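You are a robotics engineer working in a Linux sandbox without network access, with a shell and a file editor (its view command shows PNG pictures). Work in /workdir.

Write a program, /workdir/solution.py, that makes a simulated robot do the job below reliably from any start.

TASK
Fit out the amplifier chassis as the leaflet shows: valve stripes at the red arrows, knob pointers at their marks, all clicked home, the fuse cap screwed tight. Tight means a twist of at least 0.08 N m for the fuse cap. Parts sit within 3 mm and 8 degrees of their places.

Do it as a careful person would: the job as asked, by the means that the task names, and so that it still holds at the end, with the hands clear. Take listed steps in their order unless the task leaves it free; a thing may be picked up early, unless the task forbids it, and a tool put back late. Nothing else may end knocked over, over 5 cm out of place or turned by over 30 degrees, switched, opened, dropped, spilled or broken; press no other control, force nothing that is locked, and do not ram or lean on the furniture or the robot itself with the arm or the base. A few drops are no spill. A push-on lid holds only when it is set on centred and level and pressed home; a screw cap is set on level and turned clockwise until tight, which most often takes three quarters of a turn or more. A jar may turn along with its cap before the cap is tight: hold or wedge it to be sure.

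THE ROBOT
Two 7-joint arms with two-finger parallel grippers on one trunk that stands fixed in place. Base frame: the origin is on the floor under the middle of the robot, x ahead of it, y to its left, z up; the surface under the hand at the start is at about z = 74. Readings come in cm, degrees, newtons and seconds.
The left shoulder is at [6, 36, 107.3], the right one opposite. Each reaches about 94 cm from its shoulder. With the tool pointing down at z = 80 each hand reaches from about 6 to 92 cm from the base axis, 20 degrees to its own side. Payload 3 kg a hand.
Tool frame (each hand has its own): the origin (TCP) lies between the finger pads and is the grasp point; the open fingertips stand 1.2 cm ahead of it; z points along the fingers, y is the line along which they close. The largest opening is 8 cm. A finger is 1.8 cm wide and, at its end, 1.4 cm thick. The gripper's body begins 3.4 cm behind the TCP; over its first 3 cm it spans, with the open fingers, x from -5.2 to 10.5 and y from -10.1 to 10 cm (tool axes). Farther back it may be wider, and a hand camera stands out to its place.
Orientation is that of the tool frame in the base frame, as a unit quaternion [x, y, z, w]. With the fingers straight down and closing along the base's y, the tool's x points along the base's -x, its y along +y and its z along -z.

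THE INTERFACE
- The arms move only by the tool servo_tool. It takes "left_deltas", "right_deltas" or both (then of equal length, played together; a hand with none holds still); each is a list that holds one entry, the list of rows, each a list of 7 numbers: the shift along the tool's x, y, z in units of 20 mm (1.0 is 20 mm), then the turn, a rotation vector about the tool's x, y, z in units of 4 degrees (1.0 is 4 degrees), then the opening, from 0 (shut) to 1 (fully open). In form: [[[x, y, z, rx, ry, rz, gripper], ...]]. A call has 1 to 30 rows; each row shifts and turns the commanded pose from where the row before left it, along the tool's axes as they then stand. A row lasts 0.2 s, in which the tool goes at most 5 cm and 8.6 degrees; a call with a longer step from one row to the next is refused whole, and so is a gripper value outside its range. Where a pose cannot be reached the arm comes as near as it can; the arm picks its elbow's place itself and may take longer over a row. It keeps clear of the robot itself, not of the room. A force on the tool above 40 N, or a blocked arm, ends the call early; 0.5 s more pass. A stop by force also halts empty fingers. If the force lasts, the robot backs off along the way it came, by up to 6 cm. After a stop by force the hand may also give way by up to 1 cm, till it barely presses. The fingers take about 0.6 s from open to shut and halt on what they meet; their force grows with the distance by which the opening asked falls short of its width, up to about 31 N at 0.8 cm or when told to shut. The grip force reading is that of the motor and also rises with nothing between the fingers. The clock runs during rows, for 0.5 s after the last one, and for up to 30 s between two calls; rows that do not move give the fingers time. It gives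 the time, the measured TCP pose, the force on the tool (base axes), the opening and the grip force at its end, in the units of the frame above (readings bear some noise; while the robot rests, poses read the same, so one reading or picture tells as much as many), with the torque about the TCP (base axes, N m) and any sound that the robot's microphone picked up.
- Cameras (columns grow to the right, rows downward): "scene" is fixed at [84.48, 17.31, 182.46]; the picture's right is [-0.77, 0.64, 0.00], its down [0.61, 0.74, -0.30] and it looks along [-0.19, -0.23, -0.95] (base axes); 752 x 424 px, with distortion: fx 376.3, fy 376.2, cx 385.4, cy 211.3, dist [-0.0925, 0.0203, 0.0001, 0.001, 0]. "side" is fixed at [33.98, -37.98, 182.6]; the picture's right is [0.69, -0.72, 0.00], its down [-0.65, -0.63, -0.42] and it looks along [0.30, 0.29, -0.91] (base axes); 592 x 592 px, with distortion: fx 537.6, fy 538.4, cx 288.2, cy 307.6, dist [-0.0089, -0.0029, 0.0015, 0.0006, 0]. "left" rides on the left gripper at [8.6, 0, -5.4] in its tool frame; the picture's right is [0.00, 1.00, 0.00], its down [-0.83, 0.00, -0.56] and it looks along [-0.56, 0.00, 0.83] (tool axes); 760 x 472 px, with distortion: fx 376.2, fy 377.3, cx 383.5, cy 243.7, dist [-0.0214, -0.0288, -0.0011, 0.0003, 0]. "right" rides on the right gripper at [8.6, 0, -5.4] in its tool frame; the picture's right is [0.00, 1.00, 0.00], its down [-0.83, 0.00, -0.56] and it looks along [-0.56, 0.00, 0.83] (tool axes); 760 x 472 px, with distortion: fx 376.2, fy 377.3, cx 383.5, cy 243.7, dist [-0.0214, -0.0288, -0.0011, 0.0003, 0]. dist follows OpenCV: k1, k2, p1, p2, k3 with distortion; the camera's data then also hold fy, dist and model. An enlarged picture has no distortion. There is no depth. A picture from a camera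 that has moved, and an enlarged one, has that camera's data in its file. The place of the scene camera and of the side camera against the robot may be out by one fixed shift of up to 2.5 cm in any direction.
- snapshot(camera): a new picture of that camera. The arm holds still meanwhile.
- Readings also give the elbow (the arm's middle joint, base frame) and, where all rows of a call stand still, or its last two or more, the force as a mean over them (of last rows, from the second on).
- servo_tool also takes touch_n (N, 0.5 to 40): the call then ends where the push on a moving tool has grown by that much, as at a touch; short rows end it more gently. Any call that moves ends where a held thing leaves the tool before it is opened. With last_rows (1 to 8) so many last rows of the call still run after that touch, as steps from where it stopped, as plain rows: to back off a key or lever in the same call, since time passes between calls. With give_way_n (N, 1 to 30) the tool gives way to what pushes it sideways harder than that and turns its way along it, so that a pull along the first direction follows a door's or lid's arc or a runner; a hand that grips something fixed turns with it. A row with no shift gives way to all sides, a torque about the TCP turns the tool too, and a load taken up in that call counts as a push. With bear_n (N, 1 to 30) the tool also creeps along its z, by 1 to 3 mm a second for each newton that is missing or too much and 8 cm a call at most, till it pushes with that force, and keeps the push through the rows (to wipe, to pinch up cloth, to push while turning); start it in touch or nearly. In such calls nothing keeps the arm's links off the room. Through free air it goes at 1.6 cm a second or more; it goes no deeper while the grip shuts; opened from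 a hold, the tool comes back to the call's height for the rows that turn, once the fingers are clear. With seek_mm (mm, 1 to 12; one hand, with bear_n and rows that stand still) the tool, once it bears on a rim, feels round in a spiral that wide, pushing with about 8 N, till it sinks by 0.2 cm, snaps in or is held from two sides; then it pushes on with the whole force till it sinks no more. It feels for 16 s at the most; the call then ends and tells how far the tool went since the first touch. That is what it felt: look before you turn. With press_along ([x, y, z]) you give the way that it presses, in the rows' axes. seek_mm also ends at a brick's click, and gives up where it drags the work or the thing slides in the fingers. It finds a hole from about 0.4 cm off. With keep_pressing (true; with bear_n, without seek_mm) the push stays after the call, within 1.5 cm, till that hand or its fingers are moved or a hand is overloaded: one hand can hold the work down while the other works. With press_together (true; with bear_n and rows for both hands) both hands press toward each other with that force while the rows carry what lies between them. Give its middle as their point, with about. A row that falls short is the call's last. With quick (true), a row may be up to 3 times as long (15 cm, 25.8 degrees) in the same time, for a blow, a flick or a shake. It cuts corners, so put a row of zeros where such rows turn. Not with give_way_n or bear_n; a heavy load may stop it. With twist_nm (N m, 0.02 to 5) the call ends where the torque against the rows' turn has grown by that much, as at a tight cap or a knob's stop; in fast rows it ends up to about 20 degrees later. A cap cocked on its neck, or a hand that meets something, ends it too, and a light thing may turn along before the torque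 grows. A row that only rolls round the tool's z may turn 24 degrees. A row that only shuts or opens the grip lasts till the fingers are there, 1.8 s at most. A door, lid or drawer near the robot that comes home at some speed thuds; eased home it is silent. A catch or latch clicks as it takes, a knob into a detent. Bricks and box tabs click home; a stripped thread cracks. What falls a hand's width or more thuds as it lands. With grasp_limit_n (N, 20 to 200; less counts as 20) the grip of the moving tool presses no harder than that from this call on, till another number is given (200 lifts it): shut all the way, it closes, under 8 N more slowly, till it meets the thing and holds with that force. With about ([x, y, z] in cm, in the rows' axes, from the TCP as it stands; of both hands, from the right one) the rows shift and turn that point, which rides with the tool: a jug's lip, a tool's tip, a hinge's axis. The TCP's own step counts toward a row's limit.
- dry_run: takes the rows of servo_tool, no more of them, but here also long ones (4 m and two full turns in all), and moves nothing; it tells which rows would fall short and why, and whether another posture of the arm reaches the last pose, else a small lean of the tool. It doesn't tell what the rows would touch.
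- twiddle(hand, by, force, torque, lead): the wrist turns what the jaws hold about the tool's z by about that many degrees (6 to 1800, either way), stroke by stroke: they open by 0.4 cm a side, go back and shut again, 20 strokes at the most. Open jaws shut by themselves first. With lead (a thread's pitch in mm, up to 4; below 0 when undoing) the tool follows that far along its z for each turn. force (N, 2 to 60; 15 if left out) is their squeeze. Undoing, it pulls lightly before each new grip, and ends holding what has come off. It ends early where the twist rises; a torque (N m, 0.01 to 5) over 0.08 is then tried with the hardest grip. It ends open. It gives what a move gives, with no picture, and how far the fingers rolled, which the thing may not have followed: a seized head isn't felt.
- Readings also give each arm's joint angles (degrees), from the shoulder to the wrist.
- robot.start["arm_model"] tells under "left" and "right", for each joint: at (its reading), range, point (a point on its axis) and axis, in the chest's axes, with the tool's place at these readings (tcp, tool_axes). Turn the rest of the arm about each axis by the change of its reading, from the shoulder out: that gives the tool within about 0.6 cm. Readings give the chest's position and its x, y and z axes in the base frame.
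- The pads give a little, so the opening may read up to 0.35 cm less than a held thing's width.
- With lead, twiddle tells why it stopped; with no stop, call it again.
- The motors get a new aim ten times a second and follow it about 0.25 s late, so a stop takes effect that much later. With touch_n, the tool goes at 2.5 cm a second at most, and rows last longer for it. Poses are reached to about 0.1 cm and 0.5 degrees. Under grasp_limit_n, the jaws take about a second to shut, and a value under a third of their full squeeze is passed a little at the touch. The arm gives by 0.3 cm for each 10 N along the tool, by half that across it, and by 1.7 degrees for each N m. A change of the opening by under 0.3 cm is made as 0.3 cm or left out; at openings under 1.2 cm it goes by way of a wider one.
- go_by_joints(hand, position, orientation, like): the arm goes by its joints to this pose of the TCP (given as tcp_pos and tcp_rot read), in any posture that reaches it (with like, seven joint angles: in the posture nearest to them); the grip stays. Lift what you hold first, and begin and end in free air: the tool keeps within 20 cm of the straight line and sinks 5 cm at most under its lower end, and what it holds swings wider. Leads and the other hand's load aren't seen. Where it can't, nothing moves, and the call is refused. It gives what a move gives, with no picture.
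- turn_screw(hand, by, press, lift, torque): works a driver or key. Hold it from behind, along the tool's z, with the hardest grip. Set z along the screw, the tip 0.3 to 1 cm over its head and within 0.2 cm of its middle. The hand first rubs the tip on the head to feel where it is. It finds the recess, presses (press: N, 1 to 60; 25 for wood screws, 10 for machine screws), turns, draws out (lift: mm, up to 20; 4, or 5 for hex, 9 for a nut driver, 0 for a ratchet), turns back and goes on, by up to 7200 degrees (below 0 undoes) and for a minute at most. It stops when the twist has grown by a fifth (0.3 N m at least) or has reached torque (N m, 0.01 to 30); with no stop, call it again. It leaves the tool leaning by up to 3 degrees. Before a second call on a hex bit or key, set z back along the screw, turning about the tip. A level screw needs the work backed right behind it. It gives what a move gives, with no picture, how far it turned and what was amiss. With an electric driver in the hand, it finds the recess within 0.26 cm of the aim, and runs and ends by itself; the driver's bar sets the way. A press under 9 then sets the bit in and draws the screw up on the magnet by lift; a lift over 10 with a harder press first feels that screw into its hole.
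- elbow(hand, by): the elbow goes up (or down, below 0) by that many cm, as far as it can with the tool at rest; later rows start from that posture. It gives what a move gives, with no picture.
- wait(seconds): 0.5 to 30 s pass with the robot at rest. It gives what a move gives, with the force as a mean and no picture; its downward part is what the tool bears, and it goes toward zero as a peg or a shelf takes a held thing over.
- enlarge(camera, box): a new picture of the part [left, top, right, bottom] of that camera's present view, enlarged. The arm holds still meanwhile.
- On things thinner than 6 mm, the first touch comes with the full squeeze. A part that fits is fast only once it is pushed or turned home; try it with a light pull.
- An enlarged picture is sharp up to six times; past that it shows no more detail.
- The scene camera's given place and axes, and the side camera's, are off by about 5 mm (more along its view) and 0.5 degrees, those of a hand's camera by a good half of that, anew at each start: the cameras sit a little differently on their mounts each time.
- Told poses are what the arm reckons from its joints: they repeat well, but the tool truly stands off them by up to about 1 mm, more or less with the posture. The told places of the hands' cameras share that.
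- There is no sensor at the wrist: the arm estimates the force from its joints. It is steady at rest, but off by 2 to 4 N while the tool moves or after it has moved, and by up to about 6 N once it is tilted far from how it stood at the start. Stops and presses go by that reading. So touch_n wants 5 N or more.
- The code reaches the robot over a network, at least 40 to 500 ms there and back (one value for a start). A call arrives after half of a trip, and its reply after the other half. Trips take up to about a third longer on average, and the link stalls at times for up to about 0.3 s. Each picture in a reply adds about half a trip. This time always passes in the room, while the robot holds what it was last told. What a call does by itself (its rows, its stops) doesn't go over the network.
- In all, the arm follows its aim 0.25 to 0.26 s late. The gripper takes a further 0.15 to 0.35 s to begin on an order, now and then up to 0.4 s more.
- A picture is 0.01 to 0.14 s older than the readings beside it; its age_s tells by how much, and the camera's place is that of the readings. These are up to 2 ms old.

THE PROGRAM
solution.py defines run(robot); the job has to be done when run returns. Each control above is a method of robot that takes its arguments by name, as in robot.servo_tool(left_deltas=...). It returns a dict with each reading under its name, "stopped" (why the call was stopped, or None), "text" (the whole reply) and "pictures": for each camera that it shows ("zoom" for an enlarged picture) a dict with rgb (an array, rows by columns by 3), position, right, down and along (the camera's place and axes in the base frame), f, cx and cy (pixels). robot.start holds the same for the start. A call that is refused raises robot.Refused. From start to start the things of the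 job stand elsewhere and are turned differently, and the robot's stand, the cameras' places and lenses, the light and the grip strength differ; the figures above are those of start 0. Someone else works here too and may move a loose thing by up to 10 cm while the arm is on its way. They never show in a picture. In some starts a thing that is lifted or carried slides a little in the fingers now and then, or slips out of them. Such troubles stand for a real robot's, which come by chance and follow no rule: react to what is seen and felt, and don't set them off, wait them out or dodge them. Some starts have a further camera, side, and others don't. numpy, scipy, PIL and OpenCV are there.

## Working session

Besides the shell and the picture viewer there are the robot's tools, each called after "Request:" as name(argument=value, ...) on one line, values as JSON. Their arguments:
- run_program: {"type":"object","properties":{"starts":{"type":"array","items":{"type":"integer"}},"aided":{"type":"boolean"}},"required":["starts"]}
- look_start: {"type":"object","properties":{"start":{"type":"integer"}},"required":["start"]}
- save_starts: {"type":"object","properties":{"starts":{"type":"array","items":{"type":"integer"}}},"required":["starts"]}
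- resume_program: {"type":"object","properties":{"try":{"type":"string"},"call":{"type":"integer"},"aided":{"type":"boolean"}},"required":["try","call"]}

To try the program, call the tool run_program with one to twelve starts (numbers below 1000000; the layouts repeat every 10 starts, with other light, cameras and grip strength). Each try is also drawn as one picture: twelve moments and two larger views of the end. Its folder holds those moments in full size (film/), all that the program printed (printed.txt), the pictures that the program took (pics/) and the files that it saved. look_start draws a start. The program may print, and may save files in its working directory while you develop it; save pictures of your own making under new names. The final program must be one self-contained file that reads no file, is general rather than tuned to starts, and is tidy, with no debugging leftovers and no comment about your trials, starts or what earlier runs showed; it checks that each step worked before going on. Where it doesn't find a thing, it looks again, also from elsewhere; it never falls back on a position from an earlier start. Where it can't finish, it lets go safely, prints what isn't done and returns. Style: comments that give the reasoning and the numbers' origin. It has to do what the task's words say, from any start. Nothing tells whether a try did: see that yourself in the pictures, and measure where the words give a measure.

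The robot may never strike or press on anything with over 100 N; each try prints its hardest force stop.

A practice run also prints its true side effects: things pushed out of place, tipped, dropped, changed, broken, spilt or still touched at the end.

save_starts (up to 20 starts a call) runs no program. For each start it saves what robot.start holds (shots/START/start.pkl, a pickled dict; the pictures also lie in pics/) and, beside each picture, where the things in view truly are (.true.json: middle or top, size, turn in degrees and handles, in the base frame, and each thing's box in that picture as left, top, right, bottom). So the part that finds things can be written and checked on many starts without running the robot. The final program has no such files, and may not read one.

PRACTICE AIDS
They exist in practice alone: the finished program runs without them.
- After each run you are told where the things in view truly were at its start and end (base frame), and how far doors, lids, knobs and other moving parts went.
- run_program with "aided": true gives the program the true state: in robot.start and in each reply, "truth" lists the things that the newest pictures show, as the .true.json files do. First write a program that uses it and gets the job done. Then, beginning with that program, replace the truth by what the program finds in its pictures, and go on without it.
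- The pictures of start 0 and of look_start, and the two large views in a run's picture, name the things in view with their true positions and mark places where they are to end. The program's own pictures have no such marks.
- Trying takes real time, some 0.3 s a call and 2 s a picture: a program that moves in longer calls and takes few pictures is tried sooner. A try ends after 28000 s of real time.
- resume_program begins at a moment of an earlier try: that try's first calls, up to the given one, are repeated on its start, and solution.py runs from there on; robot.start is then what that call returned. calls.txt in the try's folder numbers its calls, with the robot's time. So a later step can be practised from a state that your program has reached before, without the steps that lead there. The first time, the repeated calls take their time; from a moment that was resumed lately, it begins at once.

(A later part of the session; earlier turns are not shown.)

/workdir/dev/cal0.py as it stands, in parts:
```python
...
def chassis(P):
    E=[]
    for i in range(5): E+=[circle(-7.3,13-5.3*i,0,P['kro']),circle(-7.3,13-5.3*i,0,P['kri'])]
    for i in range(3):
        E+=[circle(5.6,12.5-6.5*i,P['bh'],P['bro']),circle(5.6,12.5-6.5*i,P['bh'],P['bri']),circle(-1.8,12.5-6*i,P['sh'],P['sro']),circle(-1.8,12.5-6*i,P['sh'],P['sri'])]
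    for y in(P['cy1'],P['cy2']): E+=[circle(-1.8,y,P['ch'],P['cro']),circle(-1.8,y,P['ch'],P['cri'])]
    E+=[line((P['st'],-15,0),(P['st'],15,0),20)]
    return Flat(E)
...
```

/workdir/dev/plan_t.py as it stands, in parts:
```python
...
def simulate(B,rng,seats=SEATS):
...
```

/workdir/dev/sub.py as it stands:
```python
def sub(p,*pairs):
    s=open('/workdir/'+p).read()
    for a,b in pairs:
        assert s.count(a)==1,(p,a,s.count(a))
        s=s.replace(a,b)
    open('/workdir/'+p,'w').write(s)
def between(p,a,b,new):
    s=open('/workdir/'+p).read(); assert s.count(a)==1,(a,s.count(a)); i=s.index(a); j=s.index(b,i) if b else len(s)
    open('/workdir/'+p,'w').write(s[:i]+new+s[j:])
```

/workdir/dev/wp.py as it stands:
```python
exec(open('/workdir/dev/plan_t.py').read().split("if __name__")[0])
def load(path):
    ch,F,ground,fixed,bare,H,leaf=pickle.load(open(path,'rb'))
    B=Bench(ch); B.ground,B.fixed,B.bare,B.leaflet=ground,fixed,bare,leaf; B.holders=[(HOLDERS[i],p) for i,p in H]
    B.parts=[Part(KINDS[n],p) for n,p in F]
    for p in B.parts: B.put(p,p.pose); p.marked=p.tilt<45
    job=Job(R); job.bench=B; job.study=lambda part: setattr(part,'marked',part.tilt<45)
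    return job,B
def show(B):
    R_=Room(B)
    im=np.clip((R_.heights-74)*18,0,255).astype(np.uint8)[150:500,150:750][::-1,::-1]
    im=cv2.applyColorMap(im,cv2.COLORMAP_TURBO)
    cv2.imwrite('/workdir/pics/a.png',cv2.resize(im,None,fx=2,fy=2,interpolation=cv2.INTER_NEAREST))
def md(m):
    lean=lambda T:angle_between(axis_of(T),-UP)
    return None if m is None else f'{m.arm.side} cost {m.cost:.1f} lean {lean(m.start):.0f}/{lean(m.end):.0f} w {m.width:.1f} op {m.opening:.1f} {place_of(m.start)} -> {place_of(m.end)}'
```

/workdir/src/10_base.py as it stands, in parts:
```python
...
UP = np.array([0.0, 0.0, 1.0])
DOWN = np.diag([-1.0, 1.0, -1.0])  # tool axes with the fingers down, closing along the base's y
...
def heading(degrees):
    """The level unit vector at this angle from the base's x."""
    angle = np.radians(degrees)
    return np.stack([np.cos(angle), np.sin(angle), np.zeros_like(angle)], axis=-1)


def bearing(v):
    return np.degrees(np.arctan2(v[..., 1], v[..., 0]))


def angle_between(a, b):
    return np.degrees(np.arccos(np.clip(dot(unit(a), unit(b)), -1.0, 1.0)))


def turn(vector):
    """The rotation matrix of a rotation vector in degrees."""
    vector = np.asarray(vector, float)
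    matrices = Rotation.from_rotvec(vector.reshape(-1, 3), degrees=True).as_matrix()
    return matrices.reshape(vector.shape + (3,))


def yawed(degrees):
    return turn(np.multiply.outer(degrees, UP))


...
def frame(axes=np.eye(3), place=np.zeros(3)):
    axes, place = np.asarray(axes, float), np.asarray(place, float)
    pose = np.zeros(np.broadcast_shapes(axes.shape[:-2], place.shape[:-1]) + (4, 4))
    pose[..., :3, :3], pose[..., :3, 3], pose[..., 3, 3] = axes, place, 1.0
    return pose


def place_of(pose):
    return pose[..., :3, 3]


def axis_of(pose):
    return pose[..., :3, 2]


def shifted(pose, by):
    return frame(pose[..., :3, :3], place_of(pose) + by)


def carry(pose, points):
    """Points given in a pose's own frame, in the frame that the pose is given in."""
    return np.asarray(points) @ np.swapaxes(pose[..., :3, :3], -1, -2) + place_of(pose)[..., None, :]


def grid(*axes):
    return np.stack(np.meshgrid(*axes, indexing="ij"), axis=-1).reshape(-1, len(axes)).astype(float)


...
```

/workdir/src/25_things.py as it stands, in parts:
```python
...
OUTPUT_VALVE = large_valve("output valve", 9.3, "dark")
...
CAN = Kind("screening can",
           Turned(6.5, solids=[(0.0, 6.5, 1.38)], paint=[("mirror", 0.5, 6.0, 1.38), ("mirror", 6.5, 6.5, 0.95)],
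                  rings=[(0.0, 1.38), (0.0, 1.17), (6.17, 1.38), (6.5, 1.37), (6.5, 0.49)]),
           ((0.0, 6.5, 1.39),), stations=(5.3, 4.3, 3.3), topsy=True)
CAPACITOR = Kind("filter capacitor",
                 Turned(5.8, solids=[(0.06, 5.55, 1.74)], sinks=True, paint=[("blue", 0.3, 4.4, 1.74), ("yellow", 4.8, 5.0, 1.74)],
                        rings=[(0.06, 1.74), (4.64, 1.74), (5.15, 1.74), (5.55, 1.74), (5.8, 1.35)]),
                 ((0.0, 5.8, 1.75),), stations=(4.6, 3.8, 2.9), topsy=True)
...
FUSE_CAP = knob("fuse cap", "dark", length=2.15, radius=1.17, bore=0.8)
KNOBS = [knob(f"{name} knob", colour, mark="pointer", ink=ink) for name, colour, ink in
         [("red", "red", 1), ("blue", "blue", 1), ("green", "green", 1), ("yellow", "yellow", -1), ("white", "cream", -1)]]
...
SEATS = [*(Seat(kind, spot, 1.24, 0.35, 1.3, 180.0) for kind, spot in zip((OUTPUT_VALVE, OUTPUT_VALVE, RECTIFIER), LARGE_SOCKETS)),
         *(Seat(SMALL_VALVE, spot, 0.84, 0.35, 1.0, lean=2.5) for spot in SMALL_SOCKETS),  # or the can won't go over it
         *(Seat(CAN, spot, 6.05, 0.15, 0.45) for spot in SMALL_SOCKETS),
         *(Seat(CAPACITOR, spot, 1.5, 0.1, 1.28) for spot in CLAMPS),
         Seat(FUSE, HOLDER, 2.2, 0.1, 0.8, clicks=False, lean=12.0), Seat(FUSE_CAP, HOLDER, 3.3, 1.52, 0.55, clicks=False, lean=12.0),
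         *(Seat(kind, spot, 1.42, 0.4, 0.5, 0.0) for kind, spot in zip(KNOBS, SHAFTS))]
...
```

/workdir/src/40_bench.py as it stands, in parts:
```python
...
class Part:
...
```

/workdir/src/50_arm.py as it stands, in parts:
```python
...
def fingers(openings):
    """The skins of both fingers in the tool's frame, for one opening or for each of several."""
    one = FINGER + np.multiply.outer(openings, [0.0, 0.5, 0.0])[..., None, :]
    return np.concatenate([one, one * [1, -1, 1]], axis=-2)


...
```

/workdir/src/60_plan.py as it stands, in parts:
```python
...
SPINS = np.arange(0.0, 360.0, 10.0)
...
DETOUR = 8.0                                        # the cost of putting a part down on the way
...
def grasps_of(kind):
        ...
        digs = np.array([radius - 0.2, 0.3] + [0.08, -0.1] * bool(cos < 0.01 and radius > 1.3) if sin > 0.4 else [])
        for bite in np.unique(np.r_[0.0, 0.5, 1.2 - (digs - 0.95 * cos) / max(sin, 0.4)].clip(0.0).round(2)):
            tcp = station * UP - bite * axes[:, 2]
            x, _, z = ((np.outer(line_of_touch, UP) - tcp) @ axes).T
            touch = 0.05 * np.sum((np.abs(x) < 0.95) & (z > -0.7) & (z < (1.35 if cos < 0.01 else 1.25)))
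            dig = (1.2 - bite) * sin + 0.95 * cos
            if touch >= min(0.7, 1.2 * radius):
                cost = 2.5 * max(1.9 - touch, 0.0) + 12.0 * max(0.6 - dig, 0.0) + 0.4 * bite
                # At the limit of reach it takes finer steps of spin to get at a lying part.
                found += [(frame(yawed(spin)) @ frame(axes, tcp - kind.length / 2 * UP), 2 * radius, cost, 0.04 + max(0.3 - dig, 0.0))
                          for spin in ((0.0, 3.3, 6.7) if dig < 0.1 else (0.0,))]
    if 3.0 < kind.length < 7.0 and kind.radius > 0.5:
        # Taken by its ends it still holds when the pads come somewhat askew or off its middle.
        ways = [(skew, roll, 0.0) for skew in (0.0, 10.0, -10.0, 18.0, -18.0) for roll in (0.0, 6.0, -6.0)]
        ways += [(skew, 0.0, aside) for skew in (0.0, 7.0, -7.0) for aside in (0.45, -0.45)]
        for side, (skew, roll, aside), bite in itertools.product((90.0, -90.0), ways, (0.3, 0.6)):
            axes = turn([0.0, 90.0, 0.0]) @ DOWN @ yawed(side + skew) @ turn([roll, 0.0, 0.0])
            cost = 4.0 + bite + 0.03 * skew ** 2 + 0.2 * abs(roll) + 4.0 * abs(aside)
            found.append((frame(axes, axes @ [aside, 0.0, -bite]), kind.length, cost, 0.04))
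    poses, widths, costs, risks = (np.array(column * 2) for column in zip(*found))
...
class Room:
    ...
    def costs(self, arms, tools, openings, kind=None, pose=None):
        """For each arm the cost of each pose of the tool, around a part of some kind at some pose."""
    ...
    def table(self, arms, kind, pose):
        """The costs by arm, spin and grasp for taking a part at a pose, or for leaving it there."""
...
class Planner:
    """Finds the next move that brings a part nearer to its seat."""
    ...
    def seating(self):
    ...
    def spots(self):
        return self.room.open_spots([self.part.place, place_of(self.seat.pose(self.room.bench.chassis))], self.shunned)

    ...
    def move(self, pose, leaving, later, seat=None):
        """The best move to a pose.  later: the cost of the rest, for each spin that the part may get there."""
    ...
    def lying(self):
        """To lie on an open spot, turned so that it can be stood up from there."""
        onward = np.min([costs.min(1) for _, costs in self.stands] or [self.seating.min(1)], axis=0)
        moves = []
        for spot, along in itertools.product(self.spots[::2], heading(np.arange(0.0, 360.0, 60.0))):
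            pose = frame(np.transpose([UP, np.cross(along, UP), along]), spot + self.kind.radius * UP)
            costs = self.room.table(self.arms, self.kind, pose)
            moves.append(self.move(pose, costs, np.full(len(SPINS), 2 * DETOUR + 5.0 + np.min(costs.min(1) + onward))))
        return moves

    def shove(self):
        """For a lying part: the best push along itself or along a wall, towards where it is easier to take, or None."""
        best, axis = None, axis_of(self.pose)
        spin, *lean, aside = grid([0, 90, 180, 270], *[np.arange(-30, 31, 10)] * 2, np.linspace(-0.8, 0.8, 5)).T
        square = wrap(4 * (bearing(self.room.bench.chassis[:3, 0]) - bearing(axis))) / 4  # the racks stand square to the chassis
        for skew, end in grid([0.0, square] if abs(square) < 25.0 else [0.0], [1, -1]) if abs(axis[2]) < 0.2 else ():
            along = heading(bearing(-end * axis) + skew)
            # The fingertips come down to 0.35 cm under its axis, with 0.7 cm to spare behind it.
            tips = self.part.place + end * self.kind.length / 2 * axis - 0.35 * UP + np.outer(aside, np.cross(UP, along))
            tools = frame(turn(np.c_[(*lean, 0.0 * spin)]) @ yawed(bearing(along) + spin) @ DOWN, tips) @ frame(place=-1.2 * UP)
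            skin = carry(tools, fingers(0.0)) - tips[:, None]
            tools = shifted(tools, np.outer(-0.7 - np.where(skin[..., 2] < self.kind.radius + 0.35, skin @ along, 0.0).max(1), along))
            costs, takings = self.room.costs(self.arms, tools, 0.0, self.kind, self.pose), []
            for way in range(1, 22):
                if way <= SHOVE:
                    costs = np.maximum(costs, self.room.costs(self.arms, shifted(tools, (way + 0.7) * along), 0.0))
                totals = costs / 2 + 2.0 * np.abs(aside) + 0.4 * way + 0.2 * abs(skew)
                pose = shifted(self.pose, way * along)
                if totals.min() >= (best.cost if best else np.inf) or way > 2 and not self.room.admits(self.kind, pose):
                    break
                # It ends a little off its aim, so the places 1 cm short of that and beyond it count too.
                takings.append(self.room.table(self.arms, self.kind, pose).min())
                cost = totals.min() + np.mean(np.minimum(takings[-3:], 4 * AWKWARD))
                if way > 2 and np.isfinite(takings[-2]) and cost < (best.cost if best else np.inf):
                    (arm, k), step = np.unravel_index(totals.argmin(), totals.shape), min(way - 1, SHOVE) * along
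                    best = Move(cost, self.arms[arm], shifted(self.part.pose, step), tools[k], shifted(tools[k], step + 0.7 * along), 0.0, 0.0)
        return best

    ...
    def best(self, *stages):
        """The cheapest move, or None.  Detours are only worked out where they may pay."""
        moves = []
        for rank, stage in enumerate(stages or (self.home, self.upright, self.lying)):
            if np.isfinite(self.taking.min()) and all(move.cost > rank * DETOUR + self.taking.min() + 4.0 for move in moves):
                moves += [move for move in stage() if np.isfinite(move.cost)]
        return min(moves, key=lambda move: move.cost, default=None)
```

```bash
cd /workdir && cat > /tmp/e5.py <<'EOF'
exec(open('/workdir/dev/sub.py').read())
P='src/60_plan.py'
sub(P,("""        spin, *lean, aside = grid([0, 90, 180, 270], *[np.arange(-30, 31, 10)] * 2, np.linspace(-0.8, 0.8, 5)).T
""","""        spin, *lean, aside = grid([0, 90, 180, 270], *[np.arange(-30, 31, 5)] * 2, np.linspace(-1.0, 1.0, 5)).T
        aside = aside * np.where(spin % 180 == 0, 1.0, 0.5)  # the shut fingers are 2.8 by 1.8 cm
"""),
("""            # The fingertips come down to 0.35 cm under its axis, with 0.7 cm to spare behind it.
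            tips = self.part.place + end * self.kind.length / 2 * axis - 0.35 * UP + np.outer(aside, np.cross(UP, along))
            tools = frame(turn(np.c_[(*lean, 0.0 * spin)]) @ yawed(bearing(along) + spin) @ DOWN, tips) @ frame(place=-1.2 * UP)
            skin = carry(tools, fingers(0.0)) - tips[:, None]
""","""            # The fingertips come down to 0.3 cm under its axis, with 0.7 cm to spare behind it.
            tips = self.part.place + end * self.kind.length / 2 * axis - 0.3 * UP
            axes = turn(np.c_[(*lean, 0.0 * spin)]) @ yawed(bearing(along) + spin) @ DOWN
            tools = frame(axes, tips) @ frame(place=aside[:, None] * heading(90.0 + spin) - 1.2 * UP)
            skin = carry(tools, fingers(0.0)) - tips
"""),
("self.kind.radius + 0.35, skin","self.kind.radius + 0.3, skin"),
("""                # At the limit of reach it takes finer steps of spin to get at a lying part.
                found += [(frame(yawed(spin)) @ frame(axes, tcp - kind.length / 2 * UP), 2 * radius, cost, 0.04 + max(0.3 - dig, 0.0))
                          for spin in ((0.0, 3.3, 6.7) if dig < 0.1 else (0.0,))]
""","""                # At the limit of reach it takes finer steps, of spin and along it, to get at a lying part.
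                steps = grid([0.0, 3.3, 6.7], [0.0, -0.33, -0.67] if station > kind.length / 2 else [0.0]) if dig < 0.1 else [(0.0, 0.0)]
                found += [(frame(yawed(spin)) @ frame(axes, tcp + (shift - kind.length / 2) * UP), 2 * radius, cost, 0.04 + max(0.3 - dig, 0.0))
                          for spin, shift in steps]
"""))
EOF
python3 /tmp/e5.py; cat > /tmp/d1.py <<'EOF'
exec(open('/workdir/dev/wp.py').read())
job,B=load('/workdir/runs/030_start13/world_144.pkl')
part=[p for p in B.parts if p.kind is OUTPUT_VALVE and not p.seat][0]
seat=SEATS[1]
P=Planner(B,job.arms,part,seat); print(P.grasps.poses.shape)
for dx in (-0.2,0,.3,.6,1,1.5):
  print(dx,[round(float(P.room.table(P.arms,P.kind,shifted(P.pose,[dx,dy,0])).min()),1) for dy in np.arange(-7,-1,.5)])
t=time.time(); m=P.shove(); print(md(m),time.time()-t); print(m.start)
t=time.time(); print(simulate(B,np.random.default_rng(0),SEATS[1:3]),time.time()-t)
EOF
OMP_NUM_THREADS=1 python3 /tmp/d1.py
```

```text
(36, 1080, 4, 4)
-0.2 [inf, inf, 15.9, inf, inf, inf, inf, inf, 16.0, inf, inf, inf]
0 [inf, inf, 16.0, inf, inf, inf, inf, inf, 16.2, inf, inf, inf]
0.3 [17.8, 17.8, 16.3, inf, 18.0, 17.9, 16.4, 17.9, 16.4, inf, inf, inf]
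0.6 [18.1, 18.0, 16.5, inf, 18.2, 18.1, 18.3, 18.2, 16.7, inf, inf, inf]
1 [18.4, 18.4, 16.9, inf, inf, inf, inf, inf, inf, inf, inf, inf]
1.5 [inf, inf, inf, inf, inf, inf, inf, inf, inf, inf, inf, inf]
left cost 26.1 lean 22/22 w 0.0 op 0.0 [89.3 29.6 77.6] -> [89.6 24.9 77.6] 5.612679958343506
[[-0.1  0.9  0.3 89.3]
 [ 1.   0.   0.2 29.6]
 [ 0.2  0.3 -0.9 77.6]
 [ 0.   0.   0.   1. ]]
['output v: SHOVE[89.3 29.6 77.6][89.6 24.9 77.6] l22/22s(26)_ l23/15s(47)_ l45/45(17) l8/8(5)', 'rectifie: l23/23(11)'] 28.48609685897827
```

```bash
cd /workdir && cat > /tmp/d1.py <<'EOF'
exec(open('/workdir/dev/wp.py').read())
np.set_printoptions(precision=2,suppress=True)
job,B=load('/workdir/runs/030_start13/world_144.pkl')
part=[p for p in B.parts if p.kind is OUTPUT_VALVE and not p.seat][0]
seat=SEATS[1]
P=Planner(B,job.arms,part,seat)
for dx,dy in ((0,-3),(0,-6),(0.3,-4),(0.3,-5),(0.6,-3.5)):
    pose=shifted(P.pose,[dx,dy,0]); T=P.room.table(P.arms,P.kind,pose)
    for i in np.argsort(T,axis=None)[:3]:
        a,s,g=np.unravel_index(i,T.shape)
        if np.isinf(T[a,s,g]): break
        t=pose@P.grasps.poses[s,g]; h=np.linalg.inv(P.grasps.poses[s,g])
        print(dx,dy,round(T[a,s,g],1),'tcp',place_of(t),'z',axis_of(t),'y',t[:3,1],'hold',place_of(h),'axis',axis_of(h),'w',P.grasps.widths[g],P.grasps.openings[g],round(P.grasps.costs[g],1))
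EOF
OMP_NUM_THREADS=1 python3 /tmp/d1.py
```

```text
0 -3 16.2 tcp [89.38 17.27 77.37] z [ 0.34 -0.21 -0.92] y [0.94 0.03 0.34] hold [ 3.04 -0.    0.32] axis [-0.97  0.    0.26] w 2.76 3.5599999999999996 6.8
0 -3 17.6 tcp [89.38 17.27 77.37] z [ 0.34 -0.21 -0.92] y [-0.94 -0.03 -0.34] hold [-3.04  0.    0.32] axis [ 0.97 -0.    0.26] w 2.76 3.5599999999999996 6.8
0 -6 16.0 tcp [89.22 17.41 77.5 ] z [ 0.34 -0.21 -0.92] y [0.94 0.03 0.34] hold [ 0.   -0.    1.14] axis [-0.97  0.    0.26] w 2.76 3.5599999999999996 6.8
0 -6 17.4 tcp [89.22 17.41 77.5 ] z [ 0.34 -0.21 -0.92] y [-0.94 -0.03 -0.34] hold [-0.   -0.    1.14] axis [ 0.97 -0.    0.26] w 2.76 3.5599999999999996 6.8
0.3 -4 16.4 tcp [89.63 17.27 77.41] z [ 0.34 -0.21 -0.92] y [0.94 0.03 0.34] hold [ 2.08 -0.    0.58] axis [-0.97  0.    0.26] w 2.76 3.5599999999999996 6.8
0.3 -4 17.9 tcp [89.63 17.27 77.41] z [ 0.34 -0.21 -0.92] y [-0.94 -0.03 -0.34] hold [-2.08  0.    0.58] axis [ 0.97 -0.    0.26] w 2.76 3.5599999999999996 6.8
0.3 -4 18.0 tcp [89.62 16.67 77.49] z [ 0.32 -0.45 -0.83] y [0.94 0.03 0.34] hold [ 2.73  0.   -0.17] axis [-0.87  0.    0.5 ] w 2.76 3.5599999999999996 8.4
0.3 -5 18.0 tcp [89.57 16.66 77.53] z [ 0.32 -0.45 -0.83] y [0.94 0.03 0.34] hold [1.86 0.   0.32] axis [-0.87  0.    0.5 ] w 2.76 3.5599999999999996 8.4
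0.6 -3.5 18.2 tcp [89.92 17.17 77.49] z [ 0.32 -0.45 -0.83] y [0.94 0.03 0.34] hold [ 2.73  0.   -0.17] axis [-0.87  0.    0.5 ] w 2.76 3.5599999999999996 8.4
0.6 -3.5 18.3 tcp [89.92 17.17 77.49] z [ 0.32 -0.45 -0.83] y [-0.94 -0.03 -0.34] hold [-2.73 -0.   -0.17] axis [0.87 0.   0.5 ] w 2.76 3.5599999999999996 8.4
```

```bash
cd /workdir && cat > /tmp/e6.py <<'EOF'
exec(open('/workdir/dev/sub.py').read())
P='src/60_plan.py'
sub(P,("""                steps = grid([0.0, 3.3, 6.7], [0.0, -0.33, -0.67] if station > kind.length / 2 else [0.0]) if dig < 0.1 else [(0.0, 0.0)]
""","""                shallow = dig < 0.31 and sin > 0.8 and station > kind.length / 2 > 3.5
                steps = grid([0.0, 3.3, 6.7] if dig < 0.1 else [0.0], [0.0, -0.33, -0.67] if shallow else [0.0])
"""))
EOF
python3 /tmp/e6.py; cat > /tmp/d1.py <<'EOF'
exec(open('/workdir/dev/wp.py').read())
job,B=load('/workdir/runs/030_start13/world_144.pkl')
part=[p for p in B.parts if p.kind is OUTPUT_VALVE and not p.seat][0]
seat=SEATS[1]
P=Planner(B,job.arms,part,seat); print(P.grasps.poses.shape)
for dx in (-0.2,0,.3,.6,1,1.5):
  print(dx,[round(float(P.room.table(P.arms,P.kind,shifted(P.pose,[dx,dy,0])).min()),1) for dy in np.arange(-7,-1,.5)])
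t=time.time(); m=P.shove(); print(md(m),time.time()-t); print(m.start)
job,B=load('/workdir/runs/030_start11/world_584.pkl')
part=[p for p in B.parts if p.kind is FUSE_CAP][0]; P=Planner(B,job.arms,part,SEATS[12]); print(part.place,part.tilt,P.taking.min(),np.array(P.spots),[md(m) for m in P.lying() if np.isfinite(m.cost)][:3])
G=P.grasps; ok=np.isfinite(P.taking).any((0,1)); print('take',sorted(set(np.round(angle_between(axis_of(G.poses[0,ok]),-UP)))))
pose=frame(np.transpose([UP,np.cross([1,0,0],UP),[1,0,0]]),[52,0,B.table+1.17]); T=P.room.table(P.arms,P.kind,pose); ok=np.isfinite(T).any((0,1)); print('lie',sorted(set(np.round(angle_between(axis_of(G.poses[0,ok]),-UP)))))
EOF
OMP_NUM_THREADS=1 python3 /tmp/d1.py
```

```text
(36, 1160, 4, 4)
-0.2 [inf, inf, 15.9, inf, inf, 15.9, inf, 16.0, 16.0, inf, inf, inf]
0 [inf, inf, 16.0, inf, inf, 16.1, inf, 16.1, 16.2, inf, inf, inf]
0.3 [17.8, 17.8, 16.3, 17.9, 17.8, 16.3, 16.4, 16.4, 16.4, inf, inf, inf]
0.6 [18.1, 18.0, 16.5, 18.2, 18.1, 16.6, 18.1, 16.7, 16.7, inf, inf, inf]
1 [18.4, 18.4, 16.9, inf, 18.4, 17.0, inf, inf, inf, inf, inf, inf]
1.5 [inf, inf, inf, inf, inf, inf, inf, inf, inf, inf, inf, inf]
left cost 26.1 lean 22/22 w 0.0 op 0.0 [89.3 29.6 77.6] -> [89.6 24.9 77.6] 6.398291110992432
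[[-0.1  0.9  0.3 89.3]
 [ 1.   0.   0.2 29.6]
 [ 0.2  0.3 -0.9 77.6]
 [ 0.   0.   0.   1. ]]
[44.6  0.2 75.2] 179.9984014395405 0.2499464408747538 [[ 44.6   0.2  74.2]
 [ 45.  -21.6  74.2]
 [ 44.8  -4.8  74.2]
 [ 42.6  20.   74.2]
 [ 44.8 -16.6  74.2]] []
take [np.float64(128.0), np.float64(135.0), np.float64(142.0), np.float64(150.0), np.float64(165.0), np.float64(180.0)]
lie [np.float64(90.0)]
```

```bash
cd /workdir && cat > /tmp/d1.py <<'EOF'
exec(open('/workdir/dev/wp.py').read())
np.set_printoptions(precision=2,suppress=True)
job,B=load('/workdir/runs/030_start11/world_584.pkl')
part=[p for p in B.parts if p.kind is FUSE_CAP][0]; P=Planner(B,job.arms,part,SEATS[12]); G=P.grasps
print([(p.kind.name,p.place) for p in B.parts if not p.seat], B.chassis[:3,3])
for spot in ([52,0],[44.6,0.2],[45,-21.6]):
  pose=frame(np.transpose([UP,np.cross([1,0,0],UP),[1,0,0]]),[*spot,B.table+1.17]); T=P.room.table(P.arms,P.kind,pose); ok=np.isfinite(T).any((0,1)); print(spot,'lie',np.unique(np.round(angle_between(axis_of(G.poses[0,ok]),-UP))))
print(np.unique(np.round(angle_between(axis_of(G.poses[0]),-UP)),return_counts=True))
for m in P.lying(): print(m.cost,end=' ')
print([c.min() for _,c in P.stands], P.seating.min())
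onward = np.min([costs.min(1) for _, costs in P.stands], axis=0); print(np.unique(np.round(angle_between(axis_of(G.poses[0,np.isfinite(onward).any(0)]),-UP))))
EOF
OMP_NUM_THREADS=1 python3 /tmp/d1.py
```

```text
[('yellow knob', array([ 61.29, -30.26,  75.86])), ('red knob', array([ 46.98, -40.35,  75.06])), ('green knob', array([50.68, 28.47, 75.86])), ('fuse cap', array([44.61,  0.23, 75.24])), ('white knob', array([54.83, 16.79, 75.86])), ('blue knob', array([57.26, 12.76, 75.86]))] [ 66.49 -11.09  79.46]
[52, 0] lie [90.]
[44.6, 0.2] lie [ 52.  60.  75.  90. 105. 120.]
[45, -21.6] lie [ 45.  52.  60.  75.  90. 105. 120. 128. 135. 142.]
(array([  0.,   8.,  15.,  23.,  30.,  38.,  45.,  52.,  60.,  75.,  90., 105., 120., 128., 135., 142., 150., 165., 180.]), array([ 8, 16, 16, 16, 20, 24, 24, 24, 24, 32, 32, 32, 24, 24, 24, 24, 24, 16,  8]))
inf inf inf inf inf inf inf inf inf inf inf inf inf inf inf inf inf inf [np.float64(0.1977772826685602), np.float64(0.4266457089867846), np.float64(0.06461186452874468), np.float64(0.5945837376518868), np.float64(0.32027601792513216)] 3.257029473462814
[ 0.  8. 15. 23. 30. 38. 45. 52.]
```

```bash
cd /workdir && cat > /tmp/d1.py <<'EOF'
exec(open('/workdir/dev/wp.py').read())
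np.set_printoptions(precision=2,suppress=True)
job,B=load('/workdir/runs/030_start11/world_584.pkl')
part=[p for p in B.parts if p.kind is FUSE_CAP][0]; P=Planner(B,job.arms,part,SEATS[12]); G=P.grasps
ang=np.round(angle_between(axis_of(G.poses[0]),-UP)*np.sign(G.poses[0,:,0,2]+1e-9))
onward = np.min([costs.min(1) for _, costs in P.stands], axis=0)
f=lambda m:[np.unique(ang[k]).tolist() for k in m]
print('take',f(np.isfinite(P.taking).any(1))); print('onward',f(np.isfinite(onward)))
for spot in P.spots[::2][1:]:
  for along in heading(np.arange(0.0, 360.0, 60.0)):
    pose = frame(np.transpose([UP, np.cross(along, UP), along]), spot + P.kind.radius * UP)
    costs = P.room.table(P.arms, P.kind, pose)
    print(spot,along,f(np.isfinite(costs).any(1)), np.min(costs.min(1)+onward), np.min(costs.min(1)+P.taking.min(1)))
EOF
OMP_NUM_THREADS=1 python3 /tmp/d1.py
```

```text
take [[-165.0, -150.0, -142.0, 128.0, 135.0, 142.0, 150.0, 165.0, 180.0], [-165.0, -150.0, -142.0, 128.0, 135.0, 142.0, 150.0, 165.0, 180.0]]
onward [[-52.0, -45.0, -38.0, -30.0, -23.0, -15.0, -8.0, 0.0, 8.0, 15.0, 23.0, 30.0, 38.0], [-52.0, -45.0, -38.0, -30.0, -23.0, -15.0, -8.0, 0.0, 8.0, 15.0, 23.0, 30.0, 38.0]]
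[44.8  -4.8  74.16] [1. 0. 0.] [[-128.0, -120.0, -105.0, -90.0, 52.0, 60.0, 75.0, 90.0, 105.0], [-105.0, -90.0, 52.0, 60.0, 75.0, 90.0, 105.0]] inf inf
[44.8  -4.8  74.16] [0.5  0.87 0.  ] [[-142.0, -135.0, -128.0, -120.0, -105.0, -90.0, -75.0, 75.0, 90.0], [-90.0, -75.0, 75.0, 90.0, 105.0]] inf 15.039393349779619
[44.8  -4.8  74.16] [-0.5   0.87  0.  ] [[-105.0, -90.0, 90.0, 105.0], [-105.0, -90.0, 38.0, 45.0, 52.0, 60.0, 75.0, 90.0, 105.0]] 14.152173374149077 inf
[44.8  -4.8  74.16] [-1.  0.  0.] [[-128.0, -120.0, -105.0, -90.0, -75.0, 52.0, 60.0, 75.0, 90.0], [-128.0, -120.0, -105.0, -90.0, -75.0, 75.0, 90.0]] inf inf
[44.8  -4.8  74.16] [-0.5  -0.87  0.  ] [[-105.0, -90.0, 38.0, 45.0, 52.0, 60.0, 75.0, 90.0, 105.0], [-105.0, -90.0, -75.0, 90.0, 105.0]] 13.086669848360046 inf
[44.8  -4.8  74.16] [ 0.5  -0.87  0.  ] [[-90.0, -75.0, 75.0, 90.0], [-142.0, -135.0, -128.0, -120.0, -105.0, -90.0, -75.0, 75.0, 90.0]] inf 15.329587995763791
[ 44.8  -16.6   74.16] [1. 0. 0.] [[-142.0, -135.0, -128.0, -120.0, -105.0, -90.0, 45.0, 52.0, 60.0, 75.0, 90.0, 105.0], [-105.0, -90.0, 45.0, 52.0, 60.0, 75.0, 90.0, 105.0]] inf 18.144265904829737
[ 44.8  -16.6   74.16] [0.5  0.87 0.  ] [[-142.0, -135.0, -128.0, -120.0, -105.0, -90.0, -75.0, 75.0], [-105.0, -75.0, 75.0, 90.0, 105.0]] inf 16.84612210483425
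[ 44.8  -16.6   74.16] [-0.5   0.87  0.  ] [[-105.0, -90.0, -75.0, 90.0, 105.0], [-105.0, -90.0, 38.0, 45.0, 52.0, 60.0, 75.0, 90.0, 105.0]] 14.435797949899445 inf
[ 44.8  -16.6   74.16] [-1.  0.  0.] [[-135.0, -128.0, -120.0, -105.0, -90.0, -75.0, 38.0, 45.0, 52.0, 60.0, 75.0, 90.0], [-135.0, -128.0, -120.0, -105.0, -90.0, -75.0, 75.0, 90.0]] 16.191542403410164 inf
[ 44.8  -16.6   74.16] [-0.5  -0.87  0.  ] [[-105.0, 38.0, 45.0, 52.0, 60.0, 75.0, 90.0, 105.0], [-105.0, -90.0, -75.0, 75.0, 105.0]] 14.893398603414678 inf
[ 44.8  -16.6   74.16] [ 0.5  -0.87  0.  ] [[-90.0, -75.0, 75.0, 90.0, 105.0], [-142.0, -135.0, -128.0, -120.0, -105.0, -90.0, -75.0, 75.0, 90.0]] inf 15.61321257151416
```

```bash
cd /workdir && cat > /tmp/e7.py <<'EOF'
exec(open('/workdir/dev/sub.py').read())
P='src/60_plan.py'
sub(P,("heading(np.arange(0.0, 360.0, 60.0))):\n            pose = frame(np.transpose([UP","heading(np.arange(0.0, 360.0, 45.0))):\n            pose = frame(np.transpose([UP"),
("""            moves.append(self.move(pose, costs, np.full(len(SPINS), 2 * DETOUR + 5.0 + np.min(costs.min(1) + onward))))
""","""            later = np.min(costs.min(1) + onward)
            if self.part.tilt > 135.0:  # off its head it may go to any lie, and be turned from there
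                later = min(later, 4 * DETOUR + costs.min())
            moves.append(self.move(pose, costs, np.full(len(SPINS), 2 * DETOUR + 5.0 + later)))
"""))
EOF
python3 /tmp/e7.py; cat > /tmp/d1.py <<'EOF'
exec(open('/workdir/dev/wp.py').read())
job,B=load('/workdir/runs/030_start11/world_584.pkl')
t=time.time(); print(simulate(B,np.random.default_rng(0),SEATS[12:13]),time.time()-t)
for kind in (CAN,CAPACITOR,KNOBS[0]):
  job,B=load('/workdir/runs/030_start11/world_584.pkl'); seat=next(s for s in SEATS if s.kind is kind)
  B.parts=[p for p in B.parts if p.kind is not kind and p.kind is not FUSE_CAP]+[Part(kind,frame(turn([180.,0,0]),[50,20,B.table+kind.length/2]))]
  t=time.time(); print(simulate(B,np.random.default_rng(0),[seat]),time.time()-t)
EOF
OMP_NUM_THREADS=1 python3 /tmp/d1.py; grep -h "study.*\(fuse cap\|knob\|can\|capacitor\)" runs/0{21,30}_start*/printed.txt | grep -v "off seat" | awk '{for(i=1;i<=NF;i++) if($i=="score") {split($(i+1),a,"/"); if (a[1]-a[2]<0.1) print}}' | cut -c1-170
```

```text
['fuse cap: r37/52(49)_ l52/37(29) r0/0(7)'] 7.2319862842559814
['screenin: l45/45(33)_ l30/60(18) r8/7(2)'] 14.272912979125977
['filter c: l38/52(34)_ l30/60(19) r7/8(3)'] 12.032618999481201
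['red knob: <white kn[-11.7  27.9]> l15/15(16) <green kn[-15.8  39.6]> l15/15(14) <blue kno[-9.2 23.9]> l7/8(16) FAIL [-16.5  31.1  -4.4] tilt 180'] 17.797527074813843
  study #651-662 fuse cap views 5 score 0.57/0.51 [ 63.14 -49.44  75.11] tilt 0.0/-103 spin 3.0 marked False moved [-0.  0.  0.]  
  study #664-675 fuse cap views 5 score 0.59/0.52 [ 63.15 -49.41  75.12] tilt 0.0/-66 spin 15.2 marked False moved [0.01 0.02 0.  ]  
  study #545-549 fuse cap views 2 score 0.70/0.61 [ 65.24 -50.43  75.15] tilt 0.0/166 spin -0.1 marked False moved [-0.01 -0.05  0.  ]  
  study #551-555 fuse cap views 2 score 0.70/0.60 [ 65.22 -50.41  75.15] tilt 0.0/-172 spin -0.1 marked False moved [-0.02  0.03 -0.  ]  
  study #676-682 fuse cap views 3 score 0.60/0.50 [ 61.61 -58.08  75.18] tilt 89.8/-80 spin 9.8 marked False moved [ 0.1  -0.02 -0.  ]  
  study #695-706 fuse cap views 5 score 0.63/0.57 [ 61.55 -48.83  75.9 ] tilt 0.0/161 spin 173.8 marked False moved [-0.02 -0.05 -0.14]  
  study #306-310 screening can views 2 score 0.94/0.86 [ 50.08 -10.62  77.42] tilt 0.0/-26 spin -27.8 marked False moved [ 0.08 -0.03  0.1 ]  | truth screening can [50.0,
  study #472-482 fuse cap views 5 score 0.75/0.66 [49.97  0.06 75.25] tilt 0.0/7 spin 18.2 marked False moved [ 0.01  0.02 -0.05]  
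  study #301-305 screening can views 2 score 0.91/0.83 [ 74.28 -39.36  76.3 ] tilt 89.5/-118 spin -28.1 marked False moved [ 0.01 -0.04 -0.01]  | truth screening can [74.
  study #516-527 fuse cap views 5 score 0.68/0.65 [ 37.4  -60.5   75.32] tilt 88.3/-118 spin 63.7 marked False moved [-0.17 -0.1   0.06]  
  study #539-554 fuse cap views 5 score 0.87/0.84 [44.83  0.11 75.24] tilt 180.0/-105 spin 130.2 marked False moved [ 0.01 -0.02 -0.36]  
  study #809-820 fuse cap views 5 score 0.85/0.84 [44.83  0.09 75.24] tilt 180.0/-99 spin 130.3 marked False moved [ 0.22 -0.14  0.  ]  
  study #436-442 screening can views 2 score 0.94/0.86 [ 80.98 -26.8   76.28] tilt 90.0/-180 spin -178.0 marked False moved [-0.01 -0.62  0.  ]  | truth screening can [80
  study #453-457 screening can views 2 score 0.93/0.85 [ 65.48 -31.79  76.31] tilt 89.4/-60 spin -153.8 marked False moved [ 0.13 -0.08  0.04]  | truth screening can [65.
  study #674-680 fuse cap views 3 score 0.55/0.46 [ 70.35 -57.87  74.95] tilt 90.1/-90 spin -0.4 marked False moved [ 0.08 -0.41 -0.04]  
  study #693-703 fuse cap views 5 score 0.61/0.53 [ 67.46 -48.93  75.68] tilt 0.0/88 spin -179.6 marked False moved [-0.09 -0.36  0.89]  
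  study #554-558 fuse cap views 2 score 0.73/0.63 [ 63.75 -32.28  75.9 ] tilt 0.0/27 spin -0.0 marked False moved [ 0.11 -0.05  0.  ]  
  study #697-703 fuse cap views 3 score 0.62/0.54 [ 62.14 -53.23  75.92] tilt 0.0/122 spin -0.0 marked False moved [0.11 0.15 0.  ]  
```

```bash
cd /workdir && cat > /tmp/d1.py <<'EOF'
exec(open('/workdir/dev/wp.py').read())
np.set_printoptions(precision=2,suppress=True)
job,B=load('/workdir/runs/030_start11/world_584.pkl'); kind=KNOBS[0]
part=Part(kind,frame(turn([180.,0,0]),[45,0,B.table+kind.length/2]))
B.parts=[p for p in B.parts if p.kind is not kind and p.kind is not FUSE_CAP]+[part]
P=Planner(B,job.arms,part,SEATS[13]); G=P.grasps
ang=np.round(angle_between(axis_of(G.poses[0]),-UP)*np.sign(G.poses[0,:,0,2]+1e-9))
tk=np.isfinite(P.taking).any((0,1)); lie=np.zeros(len(ang),bool)
for along in heading(np.arange(0.0, 360.0, 45.0)):
    pose = frame(np.transpose([UP, np.cross(along, UP), along]), np.array([45,-20,B.table]) + P.kind.radius * UP)
    lie|=np.isfinite(P.room.table(P.arms, P.kind, pose)).any((0,1))
for g in np.flatnonzero((np.abs(ang)>110)&(np.abs(ang)<160)&(G.openings>4)): print(ang[g],place_of(np.linalg.inv(G.poses[0,g])),round(G.costs[g],1),tk[g],lie[g])
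print(md(P.best()))
EOF
OMP_NUM_THREADS=1 python3 /tmp/d1.py
```

```text
-120.0 [0.17 0.   0.1 ] 0.2 False False
-120.0 [0.17 0.   0.6 ] 0.4 False True
-120.0 [0.17 0.   0.77] 0.5 False True
-120.0 [0.52 0.   0.3 ] 1.2 False False
-120.0 [0.52 0.   0.8 ] 1.4 False True
-120.0 [0.52 0.   0.97] 1.5 False True
-135.0 [0.14 0.   0.14] 0.2 False False
-135.0 [0.14 0.   0.64] 0.4 False False
-135.0 [0.14 0.   0.97] 1.8 False True
-135.0 [0.42 0.   0.42] 0.6 False False
-135.0 [0.42 0.   0.92] 1.4 False False
-135.0 [0.42 0.   1.25] 2.8 False True
-150.0 [0.1  0.   0.17] 0.2 False False
-150.0 [0.1  0.   0.67] 0.9 False False
-150.0 [0.1  0.   1.16] 2.5 True False
-150.0 [0.3  0.   0.52] 0.4 False False
-150.0 [0.3  0.   1.02] 1.9 True False
-128.0 [0.16 0.   0.12] 0.2 False False
-128.0 [0.16 0.   0.62] 0.4 False False
-128.0 [0.16 0.   0.88] 1.2 False True
-128.0 [0.48 0.   0.37] 1.0 False False
-128.0 [0.48 0.   0.87] 1.2 False False
-128.0 [0.48 0.   1.13] 2.2 False True
-142.0 [0.12 0.   0.16] 0.2 False False
-142.0 [0.12 0.   0.66] 0.8 False False
-142.0 [0.12 0.   1.07] 2.2 False True
-142.0 [0.37 0.   0.48] 0.2 False False
-142.0 [0.37 0.   0.98] 1.8 False False
-142.0 [0.37 0.   1.39] 3.2 True True
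120.0 [-0.17  0.    0.1 ] 0.2 False False
120.0 [-0.17  0.    0.6 ] 0.4 False True
120.0 [-0.17  0.    0.77] 0.5 False True
120.0 [-0.52  0.    0.3 ] 1.2 False False
120.0 [-0.52  0.    0.8 ] 1.4 False True
120.0 [-0.52  0.    0.97] 1.5 False True
135.0 [-0.14  0.    0.14] 0.2 False False
135.0 [-0.14  0.    0.64] 0.4 False False
135.0 [-0.14  0.    0.97] 1.8 True False
135.0 [-0.42  0.    0.42] 0.6 False False
135.0 [-0.42  0.    0.92] 1.4 True False
135.0 [-0.42  0.    1.25] 2.8 True False
150.0 [-0.1   0.    0.17] 0.2 False False
150.0 [-0.1   0.    0.67] 0.9 False False
150.0 [-0.1   0.    1.16] 2.5 True False
150.0 [-0.3   0.    0.52] 0.4 False False
150.0 [-0.3   0.    1.02] 1.9 True False
128.0 [-0.16  0.    0.12] 0.2 False False
128.0 [-0.16  0.    0.62] 0.4 False False
128.0 [-0.16  0.    0.88] 1.2 True False
128.0 [-0.48  0.    0.37] 1.0 False False
128.0 [-0.48  0.    0.87] 1.2 True False
128.0 [-0.48  0.    1.13] 2.2 True False
142.0 [-0.12  0.    0.16] 0.2 False False
142.0 [-0.12  0.    0.66] 0.8 False False
142.0 [-0.12  0.    1.07] 2.2 True False
142.0 [-0.37  0.    0.48] 0.2 False False
142.0 [-0.37  0.    0.98] 1.8 True False
142.0 [-0.37  0.    1.39] 3.2 True False
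right cost 52.6 lean 38/52 w 2.3 op 4.3 [45.1  -0.55 76.38] -> [44.8   1.32 75.84]
```

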